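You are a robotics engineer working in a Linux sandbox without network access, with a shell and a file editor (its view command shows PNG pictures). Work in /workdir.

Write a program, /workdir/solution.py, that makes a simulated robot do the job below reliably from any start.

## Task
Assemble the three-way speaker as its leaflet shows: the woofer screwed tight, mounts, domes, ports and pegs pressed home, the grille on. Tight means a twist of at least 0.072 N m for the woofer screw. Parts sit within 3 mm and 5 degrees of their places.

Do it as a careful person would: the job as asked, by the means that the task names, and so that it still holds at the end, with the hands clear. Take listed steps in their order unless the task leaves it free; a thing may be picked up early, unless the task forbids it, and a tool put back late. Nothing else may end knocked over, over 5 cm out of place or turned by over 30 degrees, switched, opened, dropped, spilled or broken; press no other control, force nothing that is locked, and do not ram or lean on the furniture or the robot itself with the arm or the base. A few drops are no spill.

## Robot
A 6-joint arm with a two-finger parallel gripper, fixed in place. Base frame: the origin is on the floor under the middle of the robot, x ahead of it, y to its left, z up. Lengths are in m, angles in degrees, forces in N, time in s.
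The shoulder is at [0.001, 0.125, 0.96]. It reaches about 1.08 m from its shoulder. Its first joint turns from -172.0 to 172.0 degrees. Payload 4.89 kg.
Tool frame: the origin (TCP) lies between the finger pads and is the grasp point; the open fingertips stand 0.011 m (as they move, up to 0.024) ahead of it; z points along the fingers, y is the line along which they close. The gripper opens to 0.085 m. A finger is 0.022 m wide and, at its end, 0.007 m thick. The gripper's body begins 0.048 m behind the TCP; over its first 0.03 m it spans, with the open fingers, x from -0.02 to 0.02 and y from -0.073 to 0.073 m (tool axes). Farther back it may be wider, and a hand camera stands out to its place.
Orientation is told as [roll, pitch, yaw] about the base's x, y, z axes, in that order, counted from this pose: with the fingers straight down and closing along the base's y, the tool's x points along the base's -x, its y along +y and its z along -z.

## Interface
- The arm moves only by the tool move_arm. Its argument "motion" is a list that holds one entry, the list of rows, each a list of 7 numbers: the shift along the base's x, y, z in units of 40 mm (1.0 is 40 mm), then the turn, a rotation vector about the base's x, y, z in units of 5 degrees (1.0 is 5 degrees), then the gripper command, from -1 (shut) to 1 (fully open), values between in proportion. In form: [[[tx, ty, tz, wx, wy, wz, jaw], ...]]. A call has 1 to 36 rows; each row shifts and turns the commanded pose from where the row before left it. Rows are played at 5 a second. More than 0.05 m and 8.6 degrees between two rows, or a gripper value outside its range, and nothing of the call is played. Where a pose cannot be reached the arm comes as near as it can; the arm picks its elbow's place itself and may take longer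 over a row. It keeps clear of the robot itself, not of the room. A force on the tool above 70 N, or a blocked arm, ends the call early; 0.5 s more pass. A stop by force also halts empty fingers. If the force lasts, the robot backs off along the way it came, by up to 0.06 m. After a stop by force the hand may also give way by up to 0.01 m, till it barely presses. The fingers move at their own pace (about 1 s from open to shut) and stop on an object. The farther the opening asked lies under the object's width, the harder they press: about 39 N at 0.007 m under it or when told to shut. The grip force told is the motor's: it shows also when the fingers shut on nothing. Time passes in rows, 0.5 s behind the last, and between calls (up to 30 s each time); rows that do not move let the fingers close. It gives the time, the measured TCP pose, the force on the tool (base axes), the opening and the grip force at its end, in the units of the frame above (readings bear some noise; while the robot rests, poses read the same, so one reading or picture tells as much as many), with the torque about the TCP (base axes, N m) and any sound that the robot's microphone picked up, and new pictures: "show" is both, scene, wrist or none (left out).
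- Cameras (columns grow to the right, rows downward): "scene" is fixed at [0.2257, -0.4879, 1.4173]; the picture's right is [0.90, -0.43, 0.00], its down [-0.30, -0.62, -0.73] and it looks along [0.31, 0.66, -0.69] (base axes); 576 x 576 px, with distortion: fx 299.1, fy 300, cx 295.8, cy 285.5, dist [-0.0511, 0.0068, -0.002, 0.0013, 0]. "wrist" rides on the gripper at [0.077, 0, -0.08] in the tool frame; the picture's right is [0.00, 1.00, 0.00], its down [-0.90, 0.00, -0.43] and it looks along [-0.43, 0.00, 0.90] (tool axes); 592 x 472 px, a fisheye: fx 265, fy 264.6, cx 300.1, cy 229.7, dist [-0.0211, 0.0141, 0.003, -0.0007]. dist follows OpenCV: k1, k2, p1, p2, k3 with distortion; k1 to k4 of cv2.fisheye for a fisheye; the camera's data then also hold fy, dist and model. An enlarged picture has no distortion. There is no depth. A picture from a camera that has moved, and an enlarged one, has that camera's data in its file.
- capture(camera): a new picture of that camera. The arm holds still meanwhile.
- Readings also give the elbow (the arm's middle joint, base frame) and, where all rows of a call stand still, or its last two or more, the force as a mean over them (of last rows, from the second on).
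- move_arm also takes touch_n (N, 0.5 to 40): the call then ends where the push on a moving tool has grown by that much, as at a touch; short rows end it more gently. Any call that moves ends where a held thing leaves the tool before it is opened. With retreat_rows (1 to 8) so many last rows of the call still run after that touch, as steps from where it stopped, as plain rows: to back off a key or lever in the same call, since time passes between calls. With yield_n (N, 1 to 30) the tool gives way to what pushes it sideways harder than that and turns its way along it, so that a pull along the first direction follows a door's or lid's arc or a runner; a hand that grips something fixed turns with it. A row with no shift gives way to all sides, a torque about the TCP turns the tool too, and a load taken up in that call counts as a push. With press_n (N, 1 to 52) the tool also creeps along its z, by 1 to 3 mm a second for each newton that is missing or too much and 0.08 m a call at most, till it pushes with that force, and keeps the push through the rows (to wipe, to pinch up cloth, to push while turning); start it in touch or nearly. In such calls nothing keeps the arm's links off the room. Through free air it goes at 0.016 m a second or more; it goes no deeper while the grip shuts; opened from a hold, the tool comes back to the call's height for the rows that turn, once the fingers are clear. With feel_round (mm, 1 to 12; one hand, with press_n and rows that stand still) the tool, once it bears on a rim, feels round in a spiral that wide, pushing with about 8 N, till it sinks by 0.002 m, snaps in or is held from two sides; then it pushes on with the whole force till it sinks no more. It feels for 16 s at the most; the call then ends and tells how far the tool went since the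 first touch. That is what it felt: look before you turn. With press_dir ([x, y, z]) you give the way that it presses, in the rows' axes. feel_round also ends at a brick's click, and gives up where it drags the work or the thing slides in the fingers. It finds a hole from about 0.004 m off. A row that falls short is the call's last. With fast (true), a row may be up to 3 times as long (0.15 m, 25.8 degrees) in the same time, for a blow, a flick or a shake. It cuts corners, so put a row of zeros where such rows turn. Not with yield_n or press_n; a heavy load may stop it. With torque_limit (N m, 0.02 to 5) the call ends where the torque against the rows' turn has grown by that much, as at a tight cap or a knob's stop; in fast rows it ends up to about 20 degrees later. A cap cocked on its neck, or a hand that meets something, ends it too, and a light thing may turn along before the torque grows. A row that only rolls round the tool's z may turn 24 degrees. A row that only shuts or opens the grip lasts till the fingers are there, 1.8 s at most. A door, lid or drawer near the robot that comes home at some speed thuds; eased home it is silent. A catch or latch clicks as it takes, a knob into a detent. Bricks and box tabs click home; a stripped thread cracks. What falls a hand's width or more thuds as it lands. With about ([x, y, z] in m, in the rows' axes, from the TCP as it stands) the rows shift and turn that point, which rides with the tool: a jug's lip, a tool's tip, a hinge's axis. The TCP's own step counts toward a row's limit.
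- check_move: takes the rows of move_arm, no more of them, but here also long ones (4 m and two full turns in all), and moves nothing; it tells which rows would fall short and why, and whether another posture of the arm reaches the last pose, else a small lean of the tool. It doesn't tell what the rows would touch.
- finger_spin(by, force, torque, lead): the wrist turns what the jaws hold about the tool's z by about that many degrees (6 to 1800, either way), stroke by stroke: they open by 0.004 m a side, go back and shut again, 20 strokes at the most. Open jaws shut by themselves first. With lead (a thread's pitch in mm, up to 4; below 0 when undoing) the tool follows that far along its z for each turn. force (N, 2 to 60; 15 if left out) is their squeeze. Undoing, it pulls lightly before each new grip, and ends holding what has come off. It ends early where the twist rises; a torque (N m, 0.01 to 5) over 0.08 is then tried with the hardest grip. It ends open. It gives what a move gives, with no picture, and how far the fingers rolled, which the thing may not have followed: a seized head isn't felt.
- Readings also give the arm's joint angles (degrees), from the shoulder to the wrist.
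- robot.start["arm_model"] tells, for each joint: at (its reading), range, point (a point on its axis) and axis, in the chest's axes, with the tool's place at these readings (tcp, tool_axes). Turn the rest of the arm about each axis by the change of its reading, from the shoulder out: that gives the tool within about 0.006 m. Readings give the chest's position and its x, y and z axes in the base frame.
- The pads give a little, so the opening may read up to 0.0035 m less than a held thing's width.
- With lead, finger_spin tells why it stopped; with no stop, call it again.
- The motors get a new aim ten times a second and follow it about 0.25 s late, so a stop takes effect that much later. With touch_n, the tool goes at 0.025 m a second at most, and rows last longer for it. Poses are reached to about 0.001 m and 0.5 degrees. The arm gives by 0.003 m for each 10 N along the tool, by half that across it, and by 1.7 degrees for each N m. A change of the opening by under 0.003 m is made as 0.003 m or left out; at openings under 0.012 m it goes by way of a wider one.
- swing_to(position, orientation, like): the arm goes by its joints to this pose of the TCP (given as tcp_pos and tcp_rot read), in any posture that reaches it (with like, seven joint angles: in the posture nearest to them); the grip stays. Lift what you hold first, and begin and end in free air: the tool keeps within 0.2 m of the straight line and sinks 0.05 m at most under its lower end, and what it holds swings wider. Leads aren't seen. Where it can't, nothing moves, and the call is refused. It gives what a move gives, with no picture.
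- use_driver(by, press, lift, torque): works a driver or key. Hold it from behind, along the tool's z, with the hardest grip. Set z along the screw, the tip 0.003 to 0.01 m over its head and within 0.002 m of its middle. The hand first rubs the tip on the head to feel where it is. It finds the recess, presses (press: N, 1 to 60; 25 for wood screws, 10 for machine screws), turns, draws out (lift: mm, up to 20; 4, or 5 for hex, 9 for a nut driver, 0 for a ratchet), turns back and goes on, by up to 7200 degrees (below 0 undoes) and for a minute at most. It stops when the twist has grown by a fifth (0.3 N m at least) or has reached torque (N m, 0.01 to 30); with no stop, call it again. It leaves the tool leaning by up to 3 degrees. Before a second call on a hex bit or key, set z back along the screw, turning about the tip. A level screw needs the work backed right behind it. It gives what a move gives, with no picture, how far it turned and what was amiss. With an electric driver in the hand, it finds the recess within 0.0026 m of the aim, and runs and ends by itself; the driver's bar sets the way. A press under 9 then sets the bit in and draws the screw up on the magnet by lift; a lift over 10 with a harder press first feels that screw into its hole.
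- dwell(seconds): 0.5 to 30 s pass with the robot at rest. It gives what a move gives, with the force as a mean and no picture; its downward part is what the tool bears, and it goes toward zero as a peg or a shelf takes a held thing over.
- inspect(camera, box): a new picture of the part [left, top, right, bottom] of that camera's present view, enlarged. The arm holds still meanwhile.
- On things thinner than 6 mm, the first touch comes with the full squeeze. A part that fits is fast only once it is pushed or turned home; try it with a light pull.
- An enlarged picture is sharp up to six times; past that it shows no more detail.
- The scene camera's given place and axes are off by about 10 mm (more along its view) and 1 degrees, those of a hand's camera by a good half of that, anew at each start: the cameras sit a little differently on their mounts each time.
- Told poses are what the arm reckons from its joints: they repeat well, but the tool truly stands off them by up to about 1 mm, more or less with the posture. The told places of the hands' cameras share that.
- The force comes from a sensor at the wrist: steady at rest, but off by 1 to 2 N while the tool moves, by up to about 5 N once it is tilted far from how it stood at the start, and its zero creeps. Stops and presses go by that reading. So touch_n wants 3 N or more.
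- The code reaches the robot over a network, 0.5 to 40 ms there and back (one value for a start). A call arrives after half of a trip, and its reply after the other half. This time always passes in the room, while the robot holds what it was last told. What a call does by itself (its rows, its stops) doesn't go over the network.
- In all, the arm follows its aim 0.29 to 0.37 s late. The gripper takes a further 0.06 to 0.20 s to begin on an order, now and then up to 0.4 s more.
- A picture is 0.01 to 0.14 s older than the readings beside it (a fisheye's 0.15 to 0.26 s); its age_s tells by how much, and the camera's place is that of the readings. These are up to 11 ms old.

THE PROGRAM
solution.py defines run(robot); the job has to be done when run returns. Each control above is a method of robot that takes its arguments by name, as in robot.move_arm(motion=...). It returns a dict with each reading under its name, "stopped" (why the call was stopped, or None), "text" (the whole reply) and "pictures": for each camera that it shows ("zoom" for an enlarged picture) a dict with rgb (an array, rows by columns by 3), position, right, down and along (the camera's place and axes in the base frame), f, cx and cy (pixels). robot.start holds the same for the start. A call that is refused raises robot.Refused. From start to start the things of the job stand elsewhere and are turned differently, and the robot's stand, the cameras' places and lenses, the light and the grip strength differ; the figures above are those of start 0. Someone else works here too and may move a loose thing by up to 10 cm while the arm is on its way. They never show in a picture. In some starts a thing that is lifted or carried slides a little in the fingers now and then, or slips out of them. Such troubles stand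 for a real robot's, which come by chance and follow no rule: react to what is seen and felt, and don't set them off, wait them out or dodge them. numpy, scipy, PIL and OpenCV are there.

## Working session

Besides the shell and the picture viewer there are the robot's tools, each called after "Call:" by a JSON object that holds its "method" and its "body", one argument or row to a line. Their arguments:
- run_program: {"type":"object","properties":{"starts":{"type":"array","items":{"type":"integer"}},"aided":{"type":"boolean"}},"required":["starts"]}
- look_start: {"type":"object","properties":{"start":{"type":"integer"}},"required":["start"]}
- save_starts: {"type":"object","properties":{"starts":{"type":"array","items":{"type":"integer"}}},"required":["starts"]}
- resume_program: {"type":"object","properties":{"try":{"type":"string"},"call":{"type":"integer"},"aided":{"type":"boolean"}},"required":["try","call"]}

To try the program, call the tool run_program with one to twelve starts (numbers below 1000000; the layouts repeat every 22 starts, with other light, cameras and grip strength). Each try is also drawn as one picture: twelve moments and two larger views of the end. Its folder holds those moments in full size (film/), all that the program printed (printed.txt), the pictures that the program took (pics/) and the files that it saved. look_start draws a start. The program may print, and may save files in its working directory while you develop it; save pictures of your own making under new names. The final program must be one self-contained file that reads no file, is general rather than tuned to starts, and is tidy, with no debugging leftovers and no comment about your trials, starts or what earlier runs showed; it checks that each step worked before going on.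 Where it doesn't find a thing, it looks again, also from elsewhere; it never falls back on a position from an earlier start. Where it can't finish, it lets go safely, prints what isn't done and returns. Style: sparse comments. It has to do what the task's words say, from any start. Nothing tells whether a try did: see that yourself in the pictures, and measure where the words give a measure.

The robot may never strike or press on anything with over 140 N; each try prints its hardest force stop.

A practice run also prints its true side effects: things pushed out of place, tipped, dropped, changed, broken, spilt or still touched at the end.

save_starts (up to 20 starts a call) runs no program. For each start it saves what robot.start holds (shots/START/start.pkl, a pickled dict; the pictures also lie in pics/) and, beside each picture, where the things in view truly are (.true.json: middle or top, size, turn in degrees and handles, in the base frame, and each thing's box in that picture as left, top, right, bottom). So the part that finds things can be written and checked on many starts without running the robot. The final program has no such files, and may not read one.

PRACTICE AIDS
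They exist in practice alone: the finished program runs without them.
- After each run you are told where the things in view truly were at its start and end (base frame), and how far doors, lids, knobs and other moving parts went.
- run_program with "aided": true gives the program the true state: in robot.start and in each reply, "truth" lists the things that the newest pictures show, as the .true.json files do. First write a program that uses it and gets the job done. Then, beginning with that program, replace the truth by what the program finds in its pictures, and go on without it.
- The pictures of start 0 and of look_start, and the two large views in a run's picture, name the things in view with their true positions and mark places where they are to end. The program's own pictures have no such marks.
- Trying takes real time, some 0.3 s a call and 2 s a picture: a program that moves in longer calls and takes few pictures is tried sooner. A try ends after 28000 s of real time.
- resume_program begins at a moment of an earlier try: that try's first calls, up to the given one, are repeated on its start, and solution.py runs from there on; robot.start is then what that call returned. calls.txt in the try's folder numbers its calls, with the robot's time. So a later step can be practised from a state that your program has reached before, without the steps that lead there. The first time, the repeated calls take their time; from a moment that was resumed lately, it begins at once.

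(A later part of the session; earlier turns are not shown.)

View /workdir/v/a.png

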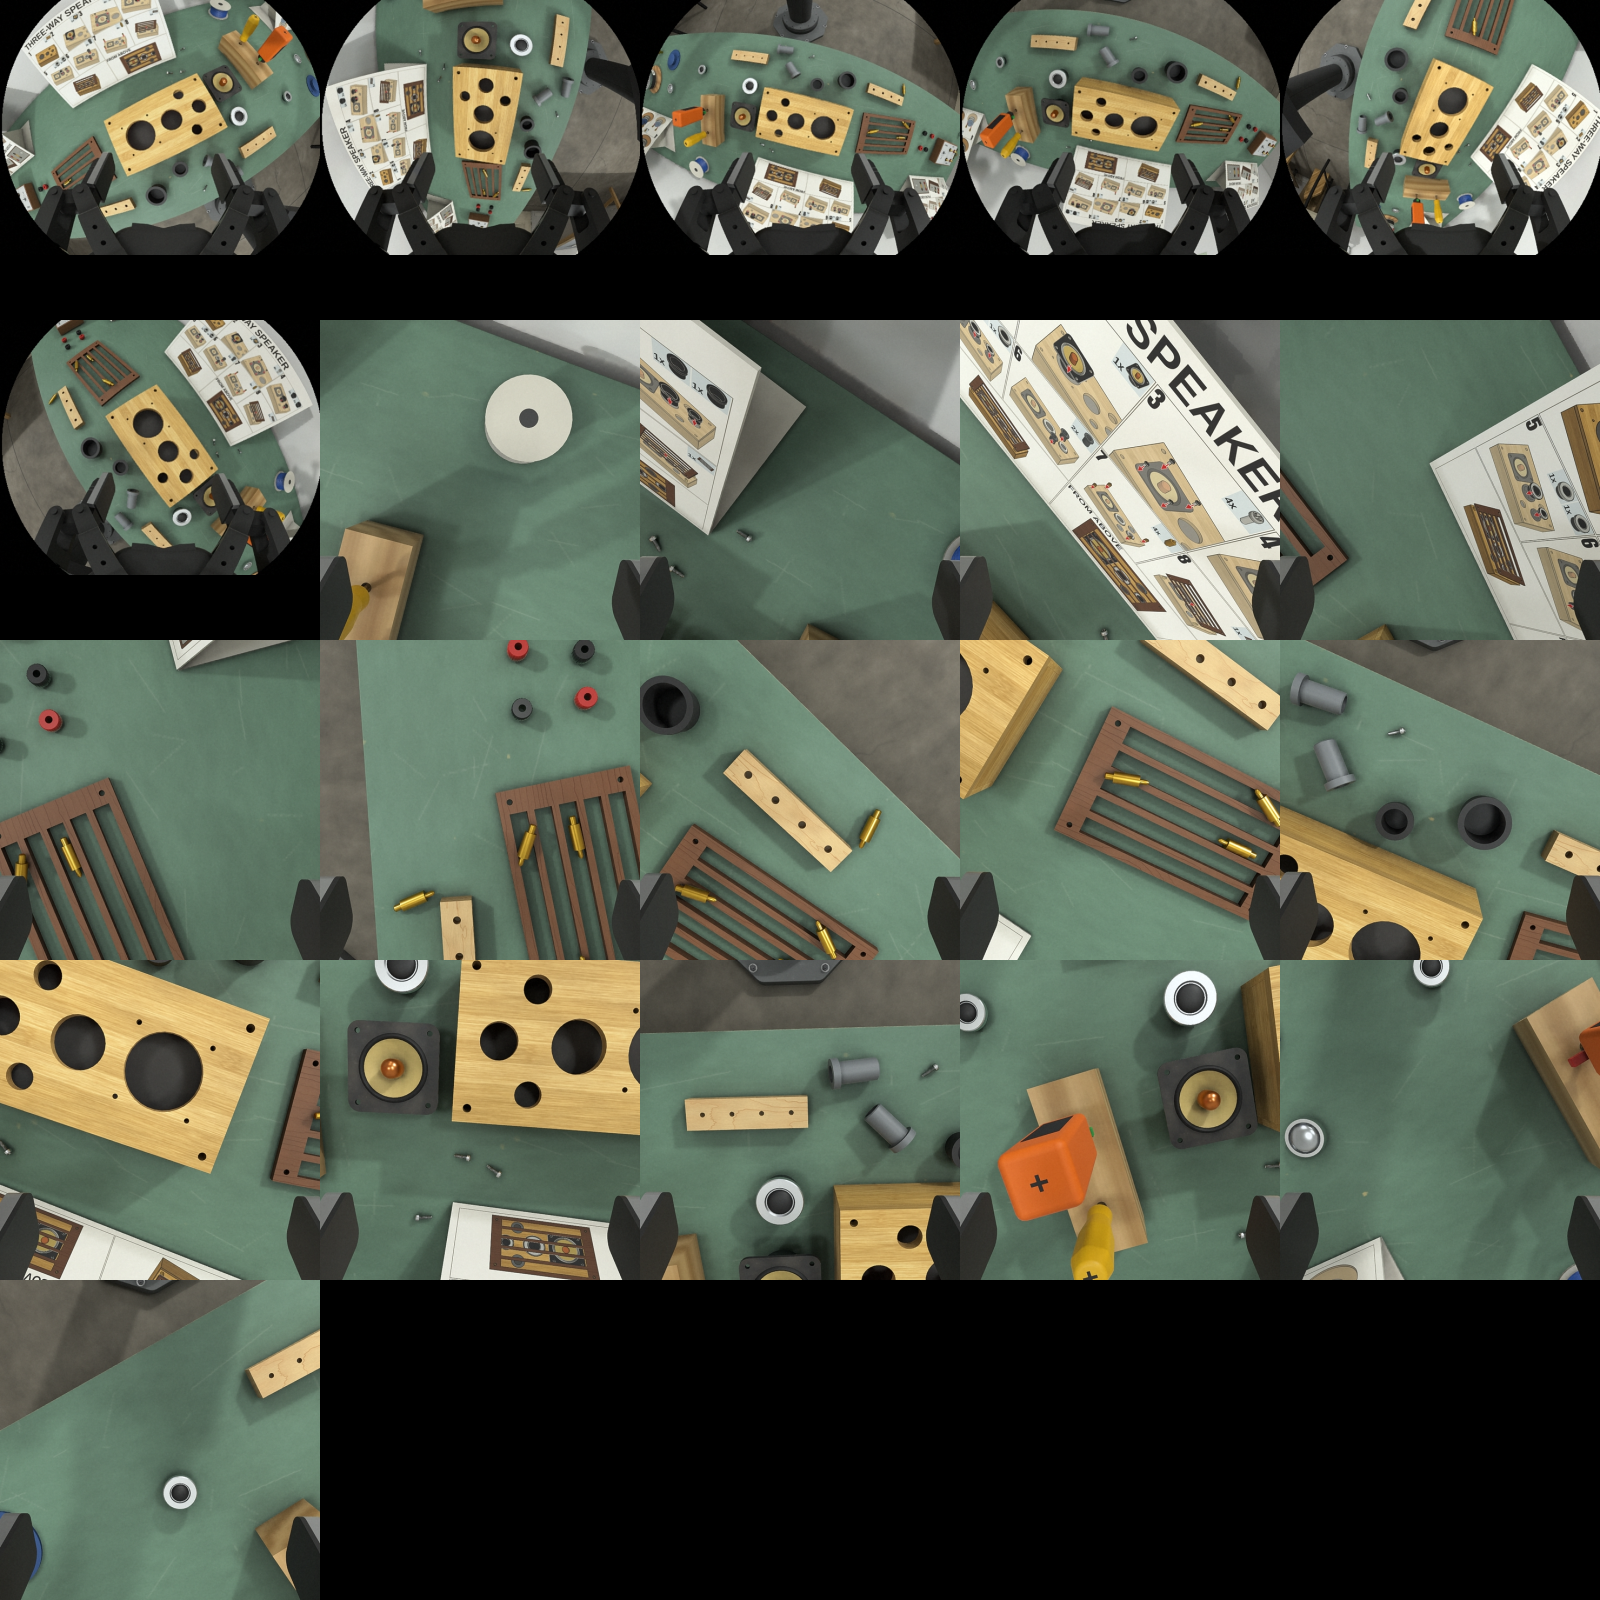

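Call:
{"method": "run_program", "body": {
  "starts": [0,1,2,4,5,6,7,8,9,10],
  "aided": true
}}

```text
start 0: the program ran to its end; ended at 47 s after 54 calls; force stops 0; side effects: none; picture: runs/022_start0/film.png
truly, at the start (base frame, m): three-way cabinet middle [0.761, 0.528, 0.758], turned 45.0 degrees; square woofer middle [0.876, 0.364, 0.753], turned -53.0 degrees; slatted grille middle [0.513, 0.739, 0.725], turned -26.0 degrees; midrange mount middle [0.521, 0.38, 0.74], turned -158.0 degrees; dome midrange middle [0.834, 0.237, 0.739], turned -73.0 degrees; tweeter mount middle [0.692, 0.255, 0.735], turned -67.0 degrees; dome tweeter middle [0.788, 0.08, 0.734], turned 165.0 degrees; bass port middle [0.604, 0.266, 0.736], turned 62.0 degrees; bass port middle [0.947, 0.056, 0.736], turned -11.0 degrees; grille peg middle [0.539, 0.661, 0.737], turned 7.0 degrees; grille peg middle [0.575, 0.703, 0.736], turned 64.0 degrees; grille peg middle [0.598, 0.727, 0.737], turned 115.0 degrees; grille peg middle [0.485, 0.648, 0.732], turned -92.0 degrees; peg block middle [0.424, 0.537, 0.73], turned -45.0 degrees
truly, at the end (base frame, m): three-way cabinet middle [0.761, 0.528, 0.758], turned 45.0 degrees; square woofer middle [0.876, 0.364, 0.753], turned -53.0 degrees; slatted grille middle [0.513, 0.739, 0.725], turned -26.0 degrees; woofer screw middle [0.667, 0.192, 0.723], turned 125.0 degrees; woofer screw middle [0.789, 0.311, 0.723], turned -38.0 degrees; woofer screw middle [0.706, 0.343, 0.723], turned -33.0 degrees; midrange mount middle [0.521, 0.38, 0.74], turned -158.0 degrees; dome midrange middle [0.834, 0.237, 0.739], turned -73.0 degrees; tweeter mount middle [0.692, 0.255, 0.735], turned -67.0 degrees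; dome tweeter middle [0.788, 0.08, 0.734], turned 165.0 degrees; bass port middle [0.604, 0.266, 0.736], turned 62.0 degrees; bass port middle [0.947, 0.056, 0.736], turned -11.0 degrees; grille peg middle [0.539, 0.661, 0.737], turned 7.0 degrees; grille peg middle [0.575, 0.703, 0.736], turned 64.0 degrees; grille peg middle [0.598, 0.727, 0.737], turned 115.0 degrees; grille peg middle [0.485, 0.648, 0.732], turned -92.0 degrees
truly, parts that move: way bar (green end pushed in: it drives in; red: o slides from -5 (shut) to 5 (open) mm: 5 at the start, 5 to 5 on the way, 5 at the end
tiles 11 grip 31.5 real 82

start 1: the program ran to its end; ended at 52 s after 57 calls; force stops 0; side effects: none; picture: runs/022_start1/film.png
truly, at the start (base frame, m): three-way cabinet middle [0.752, 0.473, 0.758], turned 137.0 degrees; square woofer middle [1.019, 0.371, 0.753], turned 147.0 degrees; slatted grille middle [0.511, 0.683, 0.725], turned -41.0 degrees; midrange mount middle [0.548, 0.387, 0.74], turned 99.0 degrees; dome midrange middle [0.946, 0.244, 0.739], turned -128.0 degrees; tweeter mount middle [0.663, 0.355, 0.735], turned -49.0 degrees; dome tweeter middle [0.875, 0.086, 0.734], turned -113.0 degrees; bass port middle [0.619, 0.242, 0.736], turned 142.0 degrees; bass port middle [0.848, 0.285, 0.736], turned 117.0 degrees; grille peg middle [0.516, 0.679, 0.737], turned -155.0 degrees; grille peg middle [0.584, 0.704, 0.737], turned -146.0 degrees; grille peg middle [0.615, 0.392, 0.727], turned -149.0 degrees; grille peg middle [0.651, 0.291, 0.727], turned 68.0 degrees; screw block middle [0.788, 0.166, 0.73], turned -45.0 degrees
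truly, at the end (base frame, m): three-way cabinet middle [0.752, 0.473, 0.758], turned 137.0 degrees; square woofer middle [1.019, 0.371, 0.753], turned 147.0 degrees; slatted grille middle [0.511, 0.683, 0.725], turned -41.0 degrees; woofer screw middle [0.85, 0.202, 0.723], turned -73.0 degrees; woofer screw middle [0.935, 0.03, 0.723], turned -42.0 degrees; woofer screw middle [0.745, 0.143, 0.723], turned -42.0 degrees; midrange mount middle [0.548, 0.387, 0.74], turned 99.0 degrees; dome midrange middle [0.946, 0.244, 0.739], turned -128.0 degrees; tweeter mount middle [0.663, 0.355, 0.735], turned -49.0 degrees; dome tweeter middle [0.875, 0.086, 0.734], turned -113.0 degrees; bass port middle [0.619, 0.242, 0.736], turned 142.0 degrees; bass port middle [0.848, 0.285, 0.736], turned 117.0 degrees; grille peg middle [0.516, 0.679, 0.737], turned -155.0 degrees; grille peg middle [0.584, 0.704, 0.737], turned -146.0 degrees; grille peg middle [0.615, 0.392, 0.727], turned -149.0 degrees; grille peg middle [0.651, 0.291, 0.727], turned 68.0 degrees
tiles 12 grip 20.0 real 84

start 2: the program ran to its end; ended at 59 s after 67 calls; force stops 0; side effects: none; picture: runs/022_start2/film.png
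truly, at the start (base frame, m): three-way cabinet middle [0.736, 0.235, 0.758], turned 46.0 degrees; square woofer middle [0.913, 0.173, 0.753], turned 42.0 degrees; slatted grille middle [0.476, 0.472, 0.725], turned -45.0 degrees; midrange mount middle [0.484, 0.144, 0.74], turned -131.0 degrees; dome midrange middle [0.81, 0.059, 0.739], turned -14.0 degrees; tweeter mount middle [0.675, 0.449, 0.735], turned 43.0 degrees; dome tweeter middle [0.856, -0.012, 0.734], turned -167.0 degrees; bass port middle [0.551, 0.075, 0.736], turned -7.0 degrees; bass port middle [0.626, -0.005, 0.736], turned -3.0 degrees; grille peg middle [0.542, 0.257, 0.727], turned -116.0 degrees; grille peg middle [0.25, 0.325, 0.727], turned -148.0 degrees; grille peg middle [0.388, 0.482, 0.727], turned 46.0 degrees; grille peg middle [0.394, 0.245, 0.727], turned -72.0 degrees; peg block middle [0.395, 0.302, 0.73], turned -58.0 degrees
truly, at the end (base frame, m): three-way cabinet middle [0.736, 0.235, 0.758], turned 46.0 degrees; square woofer middle [0.913, 0.173, 0.753], turned 42.0 degrees; slatted grille middle [0.476, 0.472, 0.725], turned -45.0 degrees; woofer screw middle [0.791, 0.129, 0.723], turned 90.0 degrees; woofer screw middle [0.689, 0.019, 0.723], turned -112.0 degrees; woofer screw middle [0.851, -0.132, 0.723], turned -51.0 degrees; midrange mount middle [0.484, 0.144, 0.74], turned -131.0 degrees; dome midrange middle [0.81, 0.059, 0.739], turned -14.0 degrees; tweeter mount middle [0.675, 0.449, 0.735], turned 43.0 degrees; dome tweeter middle [0.856, -0.012, 0.734], turned -167.0 degrees; bass port middle [0.551, 0.075, 0.736], turned -7.0 degrees; bass port middle [0.626, -0.005, 0.736], turned -3.0 degrees; grille peg middle [0.542, 0.257, 0.727], turned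 -116.0 degrees; grille peg middle [0.25, 0.325, 0.727], turned -148.0 degrees; grille peg middle [0.388, 0.482, 0.727], turned 46.0 degrees; grille peg middle [0.394, 0.245, 0.727], turned -72.0 degrees
tiles 15 grip 24.5 real 100

start 4: the program ran to its end; ended at 46 s after 54 calls; force stops 0; side effects: none; picture: runs/022_start4/film.png
truly, at the start (base frame, m): three-way cabinet middle [0.799, 0.458, 0.758], turned 146.0 degrees; square woofer middle [1.031, 0.345, 0.753], turned -77.0 degrees; slatted grille middle [0.533, 0.685, 0.725], turned -46.0 degrees; midrange mount middle [0.571, 0.382, 0.74], turned 26.0 degrees; dome midrange middle [0.854, 0.226, 0.739], turned -54.0 degrees; tweeter mount middle [0.661, 0.334, 0.735], turned -34.0 degrees; dome tweeter middle [0.928, 0.136, 0.734], turned 100.0 degrees; bass port middle [0.599, 0.272, 0.736], turned 32.0 degrees; bass port middle [0.935, 0.033, 0.736], turned -95.0 degrees; grille peg middle [0.55, 0.552, 0.737], turned -122.0 degrees; grille peg middle [0.529, 0.5, 0.727], turned -133.0 degrees; grille peg middle [0.655, 0.193, 0.727], turned 112.0 degrees; grille peg middle [0.716, 0.269, 0.727], turned -172.0 degrees; peg block middle [0.434, 0.543, 0.73], turned -46.0 degrees; black terminal nut middle [0.311, 0.778, 0.73], turned -45.0 degrees
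truly, at the end (base frame, m): three-way cabinet middle [0.799, 0.458, 0.758], turned 146.0 degrees; square woofer middle [1.031, 0.345, 0.753], turned -77.0 degrees; slatted grille middle [0.533, 0.685, 0.725], turned -46.0 degrees; woofer screw middle [0.73, 0.193, 0.723], turned -111.0 degrees; woofer screw middle [0.683, 0.284, 0.723], turned 142.0 degrees; woofer screw middle [0.811, 0.263, 0.723], turned -60.0 degrees; woofer screw middle [0.772, 0.236, 0.723], turned -75.0 degrees; midrange mount middle [0.571, 0.382, 0.74], turned 26.0 degrees; dome midrange middle [0.854, 0.226, 0.739], turned -54.0 degrees; tweeter mount middle [0.661, 0.334, 0.735], turned -34.0 degrees; dome tweeter middle [0.928, 0.136, 0.734], turned 100.0 degrees; bass port middle [0.599, 0.272, 0.736], turned 32.0 degrees; bass port middle [0.935, 0.033, 0.736], turned -95.0 degrees; grille peg middle [0.55, 0.552, 0.737], turned -122.0 degrees; grille peg middle [0.529, 0.5, 0.727], turned -133.0 degrees; grille peg middle [0.655, 0.193, 0.727], turned 112.0 degrees
tiles 11 grip 25.1 real 81

start 5: the program ran to its end; ended at 53 s after 60 calls; force stops 0; side effects: none; picture: runs/022_start5/film.png
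truly, at the start (base frame, m): three-way cabinet middle [0.742, 0.318, 0.758], turned -45.0 degrees; square woofer middle [1.001, 0.23, 0.753], turned -152.0 degrees; slatted grille middle [0.532, 0.561, 0.725], turned -44.0 degrees; midrange mount middle [0.542, 0.315, 0.74], turned -48.0 degrees; dome midrange middle [0.802, 0.106, 0.739], turned -37.0 degrees; tweeter mount middle [0.893, 0.192, 0.735], turned 136.0 degrees; dome tweeter middle [0.921, 0.077, 0.734], turned 45.0 degrees; bass port middle [0.599, 0.259, 0.736], turned 21.0 degrees; bass port middle [0.75, -0.052, 0.735], turned 169.0 degrees; grille peg middle [0.508, 0.658, 0.737], turned 23.0 degrees; grille peg middle [0.429, 0.3, 0.727], turned -85.0 degrees; grille peg middle [0.566, 0.172, 0.727], turned -162.0 degrees; grille peg middle [0.499, 0.236, 0.727], turned -45.0 degrees
truly, at the end (base frame, m): three-way cabinet middle [0.742, 0.318, 0.758], turned -45.0 degrees; square woofer middle [1.001, 0.23, 0.753], turned -152.0 degrees; slatted grille middle [0.532, 0.561, 0.725], turned -44.0 degrees; woofer screw middle [0.974, 0.096, 0.723], turned -71.0 degrees; woofer screw middle [0.932, 0.363, 0.723], turned -56.0 degrees; woofer screw middle [0.681, 0.106, 0.723], turned -172.0 degrees; woofer screw middle [0.656, 0.23, 0.723], turned 143.0 degrees; midrange mount middle [0.542, 0.315, 0.74], turned -48.0 degrees; dome midrange middle [0.802, 0.106, 0.739], turned -37.0 degrees; tweeter mount middle [0.893, 0.192, 0.735], turned 136.0 degrees; dome tweeter middle [0.921, 0.077, 0.734], turned 45.0 degrees; bass port middle [0.599, 0.259, 0.736], turned 21.0 degrees; bass port middle [0.75, -0.052, 0.735], turned 169.0 degrees; grille peg middle [0.508, 0.658, 0.737], turned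 23.0 degrees; grille peg middle [0.429, 0.3, 0.727], turned -85.0 degrees; grille peg middle [0.566, 0.172, 0.727], turned -162.0 degrees
tiles 13 grip 29.9 real 89

start 6: the program ran to its end; ended at 51 s after 58 calls; force stops 0; side effects: none; picture: runs/022_start6/film.png
truly, at the start (base frame, m): three-way cabinet middle [0.749, 0.474, 0.758], turned -40.0 degrees; square woofer middle [0.926, 0.315, 0.753], turned -165.0 degrees; slatted grille middle [0.533, 0.726, 0.725], turned -39.0 degrees; woofer screw middle [0.737, 0.142, 0.723], turned 136.0 degrees; woofer screw middle [0.767, 0.104, 0.723], turned 11.0 degrees; woofer screw middle [0.655, 0.223, 0.723], turned -56.0 degrees; woofer screw middle [0.661, 0.347, 0.723], turned -43.0 degrees; midrange mount middle [0.346, 0.661, 0.74], turned 135.0 degrees; dome midrange middle [0.796, 0.25, 0.739], turned -43.0 degrees; tweeter mount middle [0.619, 0.404, 0.735], turned -4.0 degrees; dome tweeter middle [0.892, 0.154, 0.734], turned 134.0 degrees; bass port middle [0.498, 0.391, 0.736], turned 20.0 degrees; bass port middle [0.706, 0.279, 0.736], turned 63.0 degrees; grille peg middle [0.516, 0.643, 0.737], turned -146.0 degrees; grille peg middle [0.663, 0.68, 0.737], turned 177.0 degrees; grille peg middle [0.532, 0.43, 0.727], turned 160.0 degrees
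truly, at the end (base frame, m): three-way cabinet middle [0.749, 0.474, 0.758], turned -40.0 degrees; square woofer middle [0.926, 0.315, 0.753], turned -165.0 degrees; slatted grille middle [0.533, 0.726, 0.725], turned -39.0 degrees; woofer screw middle [0.737, 0.142, 0.723], turned 136.0 degrees; woofer screw middle [0.767, 0.104, 0.723], turned 11.0 degrees; woofer screw middle [0.655, 0.223, 0.723], turned -56.0 degrees; woofer screw middle [0.661, 0.347, 0.723], turned -43.0 degrees; midrange mount middle [0.346, 0.661, 0.74], turned 135.0 degrees; dome midrange middle [0.796, 0.25, 0.739], turned -43.0 degrees; tweeter mount middle [0.619, 0.404, 0.735], turned -4.0 degrees; dome tweeter middle [0.892, 0.154, 0.734], turned 134.0 degrees; bass port middle [0.498, 0.391, 0.736], turned 20.0 degrees; bass port middle [0.706, 0.279, 0.736], turned 63.0 degrees; grille peg middle [0.516, 0.643, 0.737], turned -146.0 degrees; grille peg middle [0.663, 0.68, 0.737], turned 177.0 degrees; grille peg middle [0.532, 0.43, 0.727], turned 160.0 degrees
tiles 12 grip 31.4 real 74

start 7: the program ran to its end; ended at 53 s after 61 calls; force stops 0; side effects: none; picture: runs/022_start7/film.png
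truly, at the start (base frame, m): three-way cabinet middle [0.692, 0.409, 0.758], turned -45.0 degrees; square woofer middle [0.958, 0.337, 0.753], turned -9.0 degrees; slatted grille middle [0.509, 0.663, 0.725], turned -43.0 degrees; woofer screw middle [0.578, 0.225, 0.723], turned -31.0 degrees; midrange mount middle [0.488, 0.339, 0.74], turned 39.0 degrees; dome midrange middle [0.809, 0.19, 0.739], turned 95.0 degrees; tweeter mount middle [0.516, 0.24, 0.735], turned -31.0 degrees; dome tweeter middle [0.665, 0.255, 0.734], turned -169.0 degrees; bass port middle [0.617, 0.183, 0.736], turned -16.0 degrees; bass port middle [0.593, 0.301, 0.736], turned -26.0 degrees; grille peg middle [0.536, 0.412, 0.727], turned -149.0 degrees; grille peg middle [0.426, 0.363, 0.727], turned 54.0 degrees; grille peg middle [0.553, 0.354, 0.727], turned -149.0 degrees; grille peg middle [0.302, 0.565, 0.727], turned -155.0 degrees; screw block middle [0.753, 0.131, 0.73], turned -45.0 degrees
truly, at the end (base frame, m): three-way cabinet middle [0.692, 0.409, 0.758], turned -45.0 degrees; square woofer middle [0.958, 0.337, 0.753], turned -9.0 degrees; slatted grille middle [0.509, 0.663, 0.725], turned -43.0 degrees; woofer screw middle [0.813, 0.043, 0.723], turned -126.0 degrees; woofer screw middle [0.914, 0.213, 0.723], turned -130.0 degrees; woofer screw middle [0.578, 0.225, 0.723], turned -31.0 degrees; midrange mount middle [0.488, 0.339, 0.74], turned 39.0 degrees; dome midrange middle [0.809, 0.19, 0.739], turned 95.0 degrees; tweeter mount middle [0.516, 0.24, 0.735], turned -31.0 degrees; dome tweeter middle [0.665, 0.255, 0.734], turned -169.0 degrees; bass port middle [0.617, 0.183, 0.736], turned -16.0 degrees; bass port middle [0.593, 0.301, 0.736], turned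 -26.0 degrees; grille peg middle [0.536, 0.412, 0.727], turned -149.0 degrees; grille peg middle [0.426, 0.363, 0.727], turned 54.0 degrees; grille peg middle [0.553, 0.354, 0.727], turned -149.0 degrees; grille peg middle [0.302, 0.565, 0.727], turned -155.0 degrees
tiles 13 grip 22.2 real 86

start 8: the program ran to its end; ended at 52 s after 58 calls; force stops 0; side effects: none; picture: runs/022_start8/film.png
truly, at the start (base frame, m): three-way cabinet middle [0.741, 0.428, 0.758], turned -44.0 degrees; square woofer middle [0.887, 0.265, 0.753], turned -22.0 degrees; slatted grille middle [0.48, 0.694, 0.725], turned -36.0 degrees; woofer screw middle [0.499, 0.33, 0.723], turned -124.0 degrees; midrange mount middle [0.573, 0.387, 0.74], turned -100.0 degrees; dome midrange middle [0.66, 0.203, 0.739], turned -131.0 degrees; tweeter mount middle [0.401, 0.397, 0.735], turned 159.0 degrees; dome tweeter middle [0.905, 0.1, 0.734], turned 105.0 degrees; bass port middle [0.62, 0.292, 0.736], turned -32.0 degrees; bass port middle [0.716, 0.258, 0.736], turned 158.0 degrees; grille peg middle [0.505, 0.706, 0.736], turned 9.0 degrees; grille peg middle [0.682, 0.634, 0.727], turned -114.0 degrees; grille peg middle [0.573, 0.587, 0.737], turned -5.0 degrees; grille peg middle [0.575, 0.628, 0.737], turned -111.0 degrees; screw block middle [0.753, 0.131, 0.73], turned -45.0 degrees; peg block middle [0.389, 0.502, 0.73], turned -45.0 degrees
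truly, at the end (base frame, m): three-way cabinet middle [0.741, 0.428, 0.758], turned -44.0 degrees; square woofer middle [0.887, 0.265, 0.753], turned -22.0 degrees; slatted grille middle [0.48, 0.694, 0.725], turned -36.0 degrees; woofer screw middle [0.82, 0.044, 0.723], turned -32.0 degrees; woofer screw middle [0.499, 0.33, 0.723], turned -124.0 degrees; woofer screw middle [0.828, 0.176, 0.723], turned 21.0 degrees; midrange mount middle [0.573, 0.387, 0.74], turned -100.0 degrees; dome midrange middle [0.66, 0.203, 0.739], turned -131.0 degrees; tweeter mount middle [0.401, 0.397, 0.735], turned 159.0 degrees; dome tweeter middle [0.905, 0.1, 0.734], turned 105.0 degrees; bass port middle [0.62, 0.292, 0.736], turned -32.0 degrees; bass port middle [0.716, 0.258, 0.736], turned 158.0 degrees; grille peg middle [0.505, 0.706, 0.736], turned 9.0 degrees; grille peg middle [0.682, 0.634, 0.727], turned -114.0 degrees; grille peg middle [0.573, 0.587, 0.737], turned -5.0 degrees; grille peg middle [0.575, 0.628, 0.737], turned -111.0 degrees
tiles 12 grip 26.2 real 76

start 9: the program ran to its end; ended at 53 s after 60 calls; force stops 0; side effects: none; picture: runs/022_start9/film.png
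truly, at the start (base frame, m): three-way cabinet middle [0.742, 0.389, 0.758], turned -45.0 degrees; square woofer middle [1.028, 0.299, 0.753], turned -51.0 degrees; slatted grille middle [0.54, 0.617, 0.725], turned -40.0 degrees; midrange mount middle [0.579, 0.244, 0.74], turned -114.0 degrees; dome midrange middle [0.931, 0.38, 0.739], turned 131.0 degrees; tweeter mount middle [0.668, 0.167, 0.735], turned 29.0 degrees; dome tweeter middle [0.909, 0.152, 0.734], turned 50.0 degrees; bass port middle [0.646, 0.294, 0.736], turned -128.0 degrees; bass port middle [0.918, -0.017, 0.736], turned -102.0 degrees; grille peg middle [0.447, 0.537, 0.727], turned 124.0 degrees; grille peg middle [0.634, 0.666, 0.729], turned -17.0 degrees; grille peg middle [0.384, 0.42, 0.727], turned 98.0 degrees; grille peg middle [0.382, 0.583, 0.727], turned 79.0 degrees; screw block middle [0.788, 0.095, 0.73], turned -45.0 degrees
truly, at the end (base frame, m): three-way cabinet middle [0.742, 0.389, 0.758], turned -45.0 degrees; square woofer middle [1.028, 0.299, 0.753], turned -51.0 degrees; slatted grille middle [0.54, 0.617, 0.725], turned -40.0 degrees; woofer screw middle [0.72, 0.248, 0.723], turned -2.0 degrees; woofer screw middle [0.892, 0.063, 0.723], turned -49.0 degrees; woofer screw middle [0.856, 0.181, 0.723], turned -162.0 degrees; woofer screw middle [0.81, 0.012, 0.723], turned 179.0 degrees; midrange mount middle [0.579, 0.244, 0.74], turned -114.0 degrees; dome midrange middle [0.931, 0.38, 0.739], turned 131.0 degrees; tweeter mount middle [0.668, 0.167, 0.735], turned 29.0 degrees; dome tweeter middle [0.909, 0.152, 0.734], turned 50.0 degrees; bass port middle [0.646, 0.294, 0.736], turned -128.0 degrees; bass port middle [0.918, -0.017, 0.736], turned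 -102.0 degrees; grille peg middle [0.447, 0.537, 0.727], turned 124.0 degrees; grille peg middle [0.634, 0.666, 0.729], turned -17.0 degrees; grille peg middle [0.384, 0.42, 0.727], turned 98.0 degrees
tiles 13 grip 28.5 real 90

start 10: the program ran to its end; ended at 50 s after 58 calls; force stops 0; side effects: none; picture: runs/022_start10/film.png
truly, at the start (base frame, m): three-way cabinet middle [0.758, 0.478, 0.758], turned -41.0 degrees; square woofer middle [0.988, 0.32, 0.753], turned 33.0 degrees; slatted grille middle [0.541, 0.696, 0.725], turned -49.0 degrees; woofer screw middle [0.697, 0.361, 0.723], turned -121.0 degrees; woofer screw middle [0.67, 0.381, 0.723], turned -32.0 degrees; midrange mount middle [0.355, 0.679, 0.74], turned 147.0 degrees; dome midrange middle [0.879, 0.263, 0.739], turned -58.0 degrees; tweeter mount middle [0.587, 0.452, 0.735], turned -38.0 degrees; dome tweeter middle [0.696, 0.159, 0.734], turned -171.0 degrees; bass port middle [0.669, 0.306, 0.736], turned -40.0 degrees; bass port middle [0.605, 0.241, 0.735], turned -121.0 degrees; grille peg middle [0.374, 0.535, 0.727], turned 117.0 degrees; grille peg middle [0.312, 0.544, 0.727], turned 120.0 degrees; grille peg middle [0.478, 0.569, 0.727], turned -98.0 degrees; grille peg middle [0.29, 0.619, 0.727], turned -62.0 degrees; screw block middle [0.788, 0.166, 0.73], turned -45.0 degrees
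truly, at the end (base frame, m): three-way cabinet middle [0.758, 0.478, 0.758], turned -41.0 degrees; square woofer middle [0.988, 0.32, 0.753], turned 33.0 degrees; slatted grille middle [0.541, 0.696, 0.725], turned -49.0 degrees; woofer screw middle [0.697, 0.361, 0.723], turned -121.0 degrees; woofer screw middle [0.866, 0.103, 0.723], turned -92.0 degrees; woofer screw middle [0.719, 0.235, 0.723], turned 4.0 degrees; woofer screw middle [0.67, 0.381, 0.723], turned -32.0 degrees; midrange mount middle [0.355, 0.679, 0.74], turned 147.0 degrees; dome midrange middle [0.879, 0.263, 0.739], turned -58.0 degrees; tweeter mount middle [0.587, 0.452, 0.735], turned -38.0 degrees; dome tweeter middle [0.696, 0.159, 0.734], turned -171.0 degrees; bass port middle [0.669, 0.306, 0.736], turned -40.0 degrees; bass port middle [0.605, 0.241, 0.735], turned -121.0 degrees; grille peg middle [0.374, 0.535, 0.727], turned 117.0 degrees; grille peg middle [0.312, 0.544, 0.727], turned 120.0 degrees; grille peg middle [0.478, 0.569, 0.727], turned -98.0 degrees
tiles 12 grip 28.8 real 83
```

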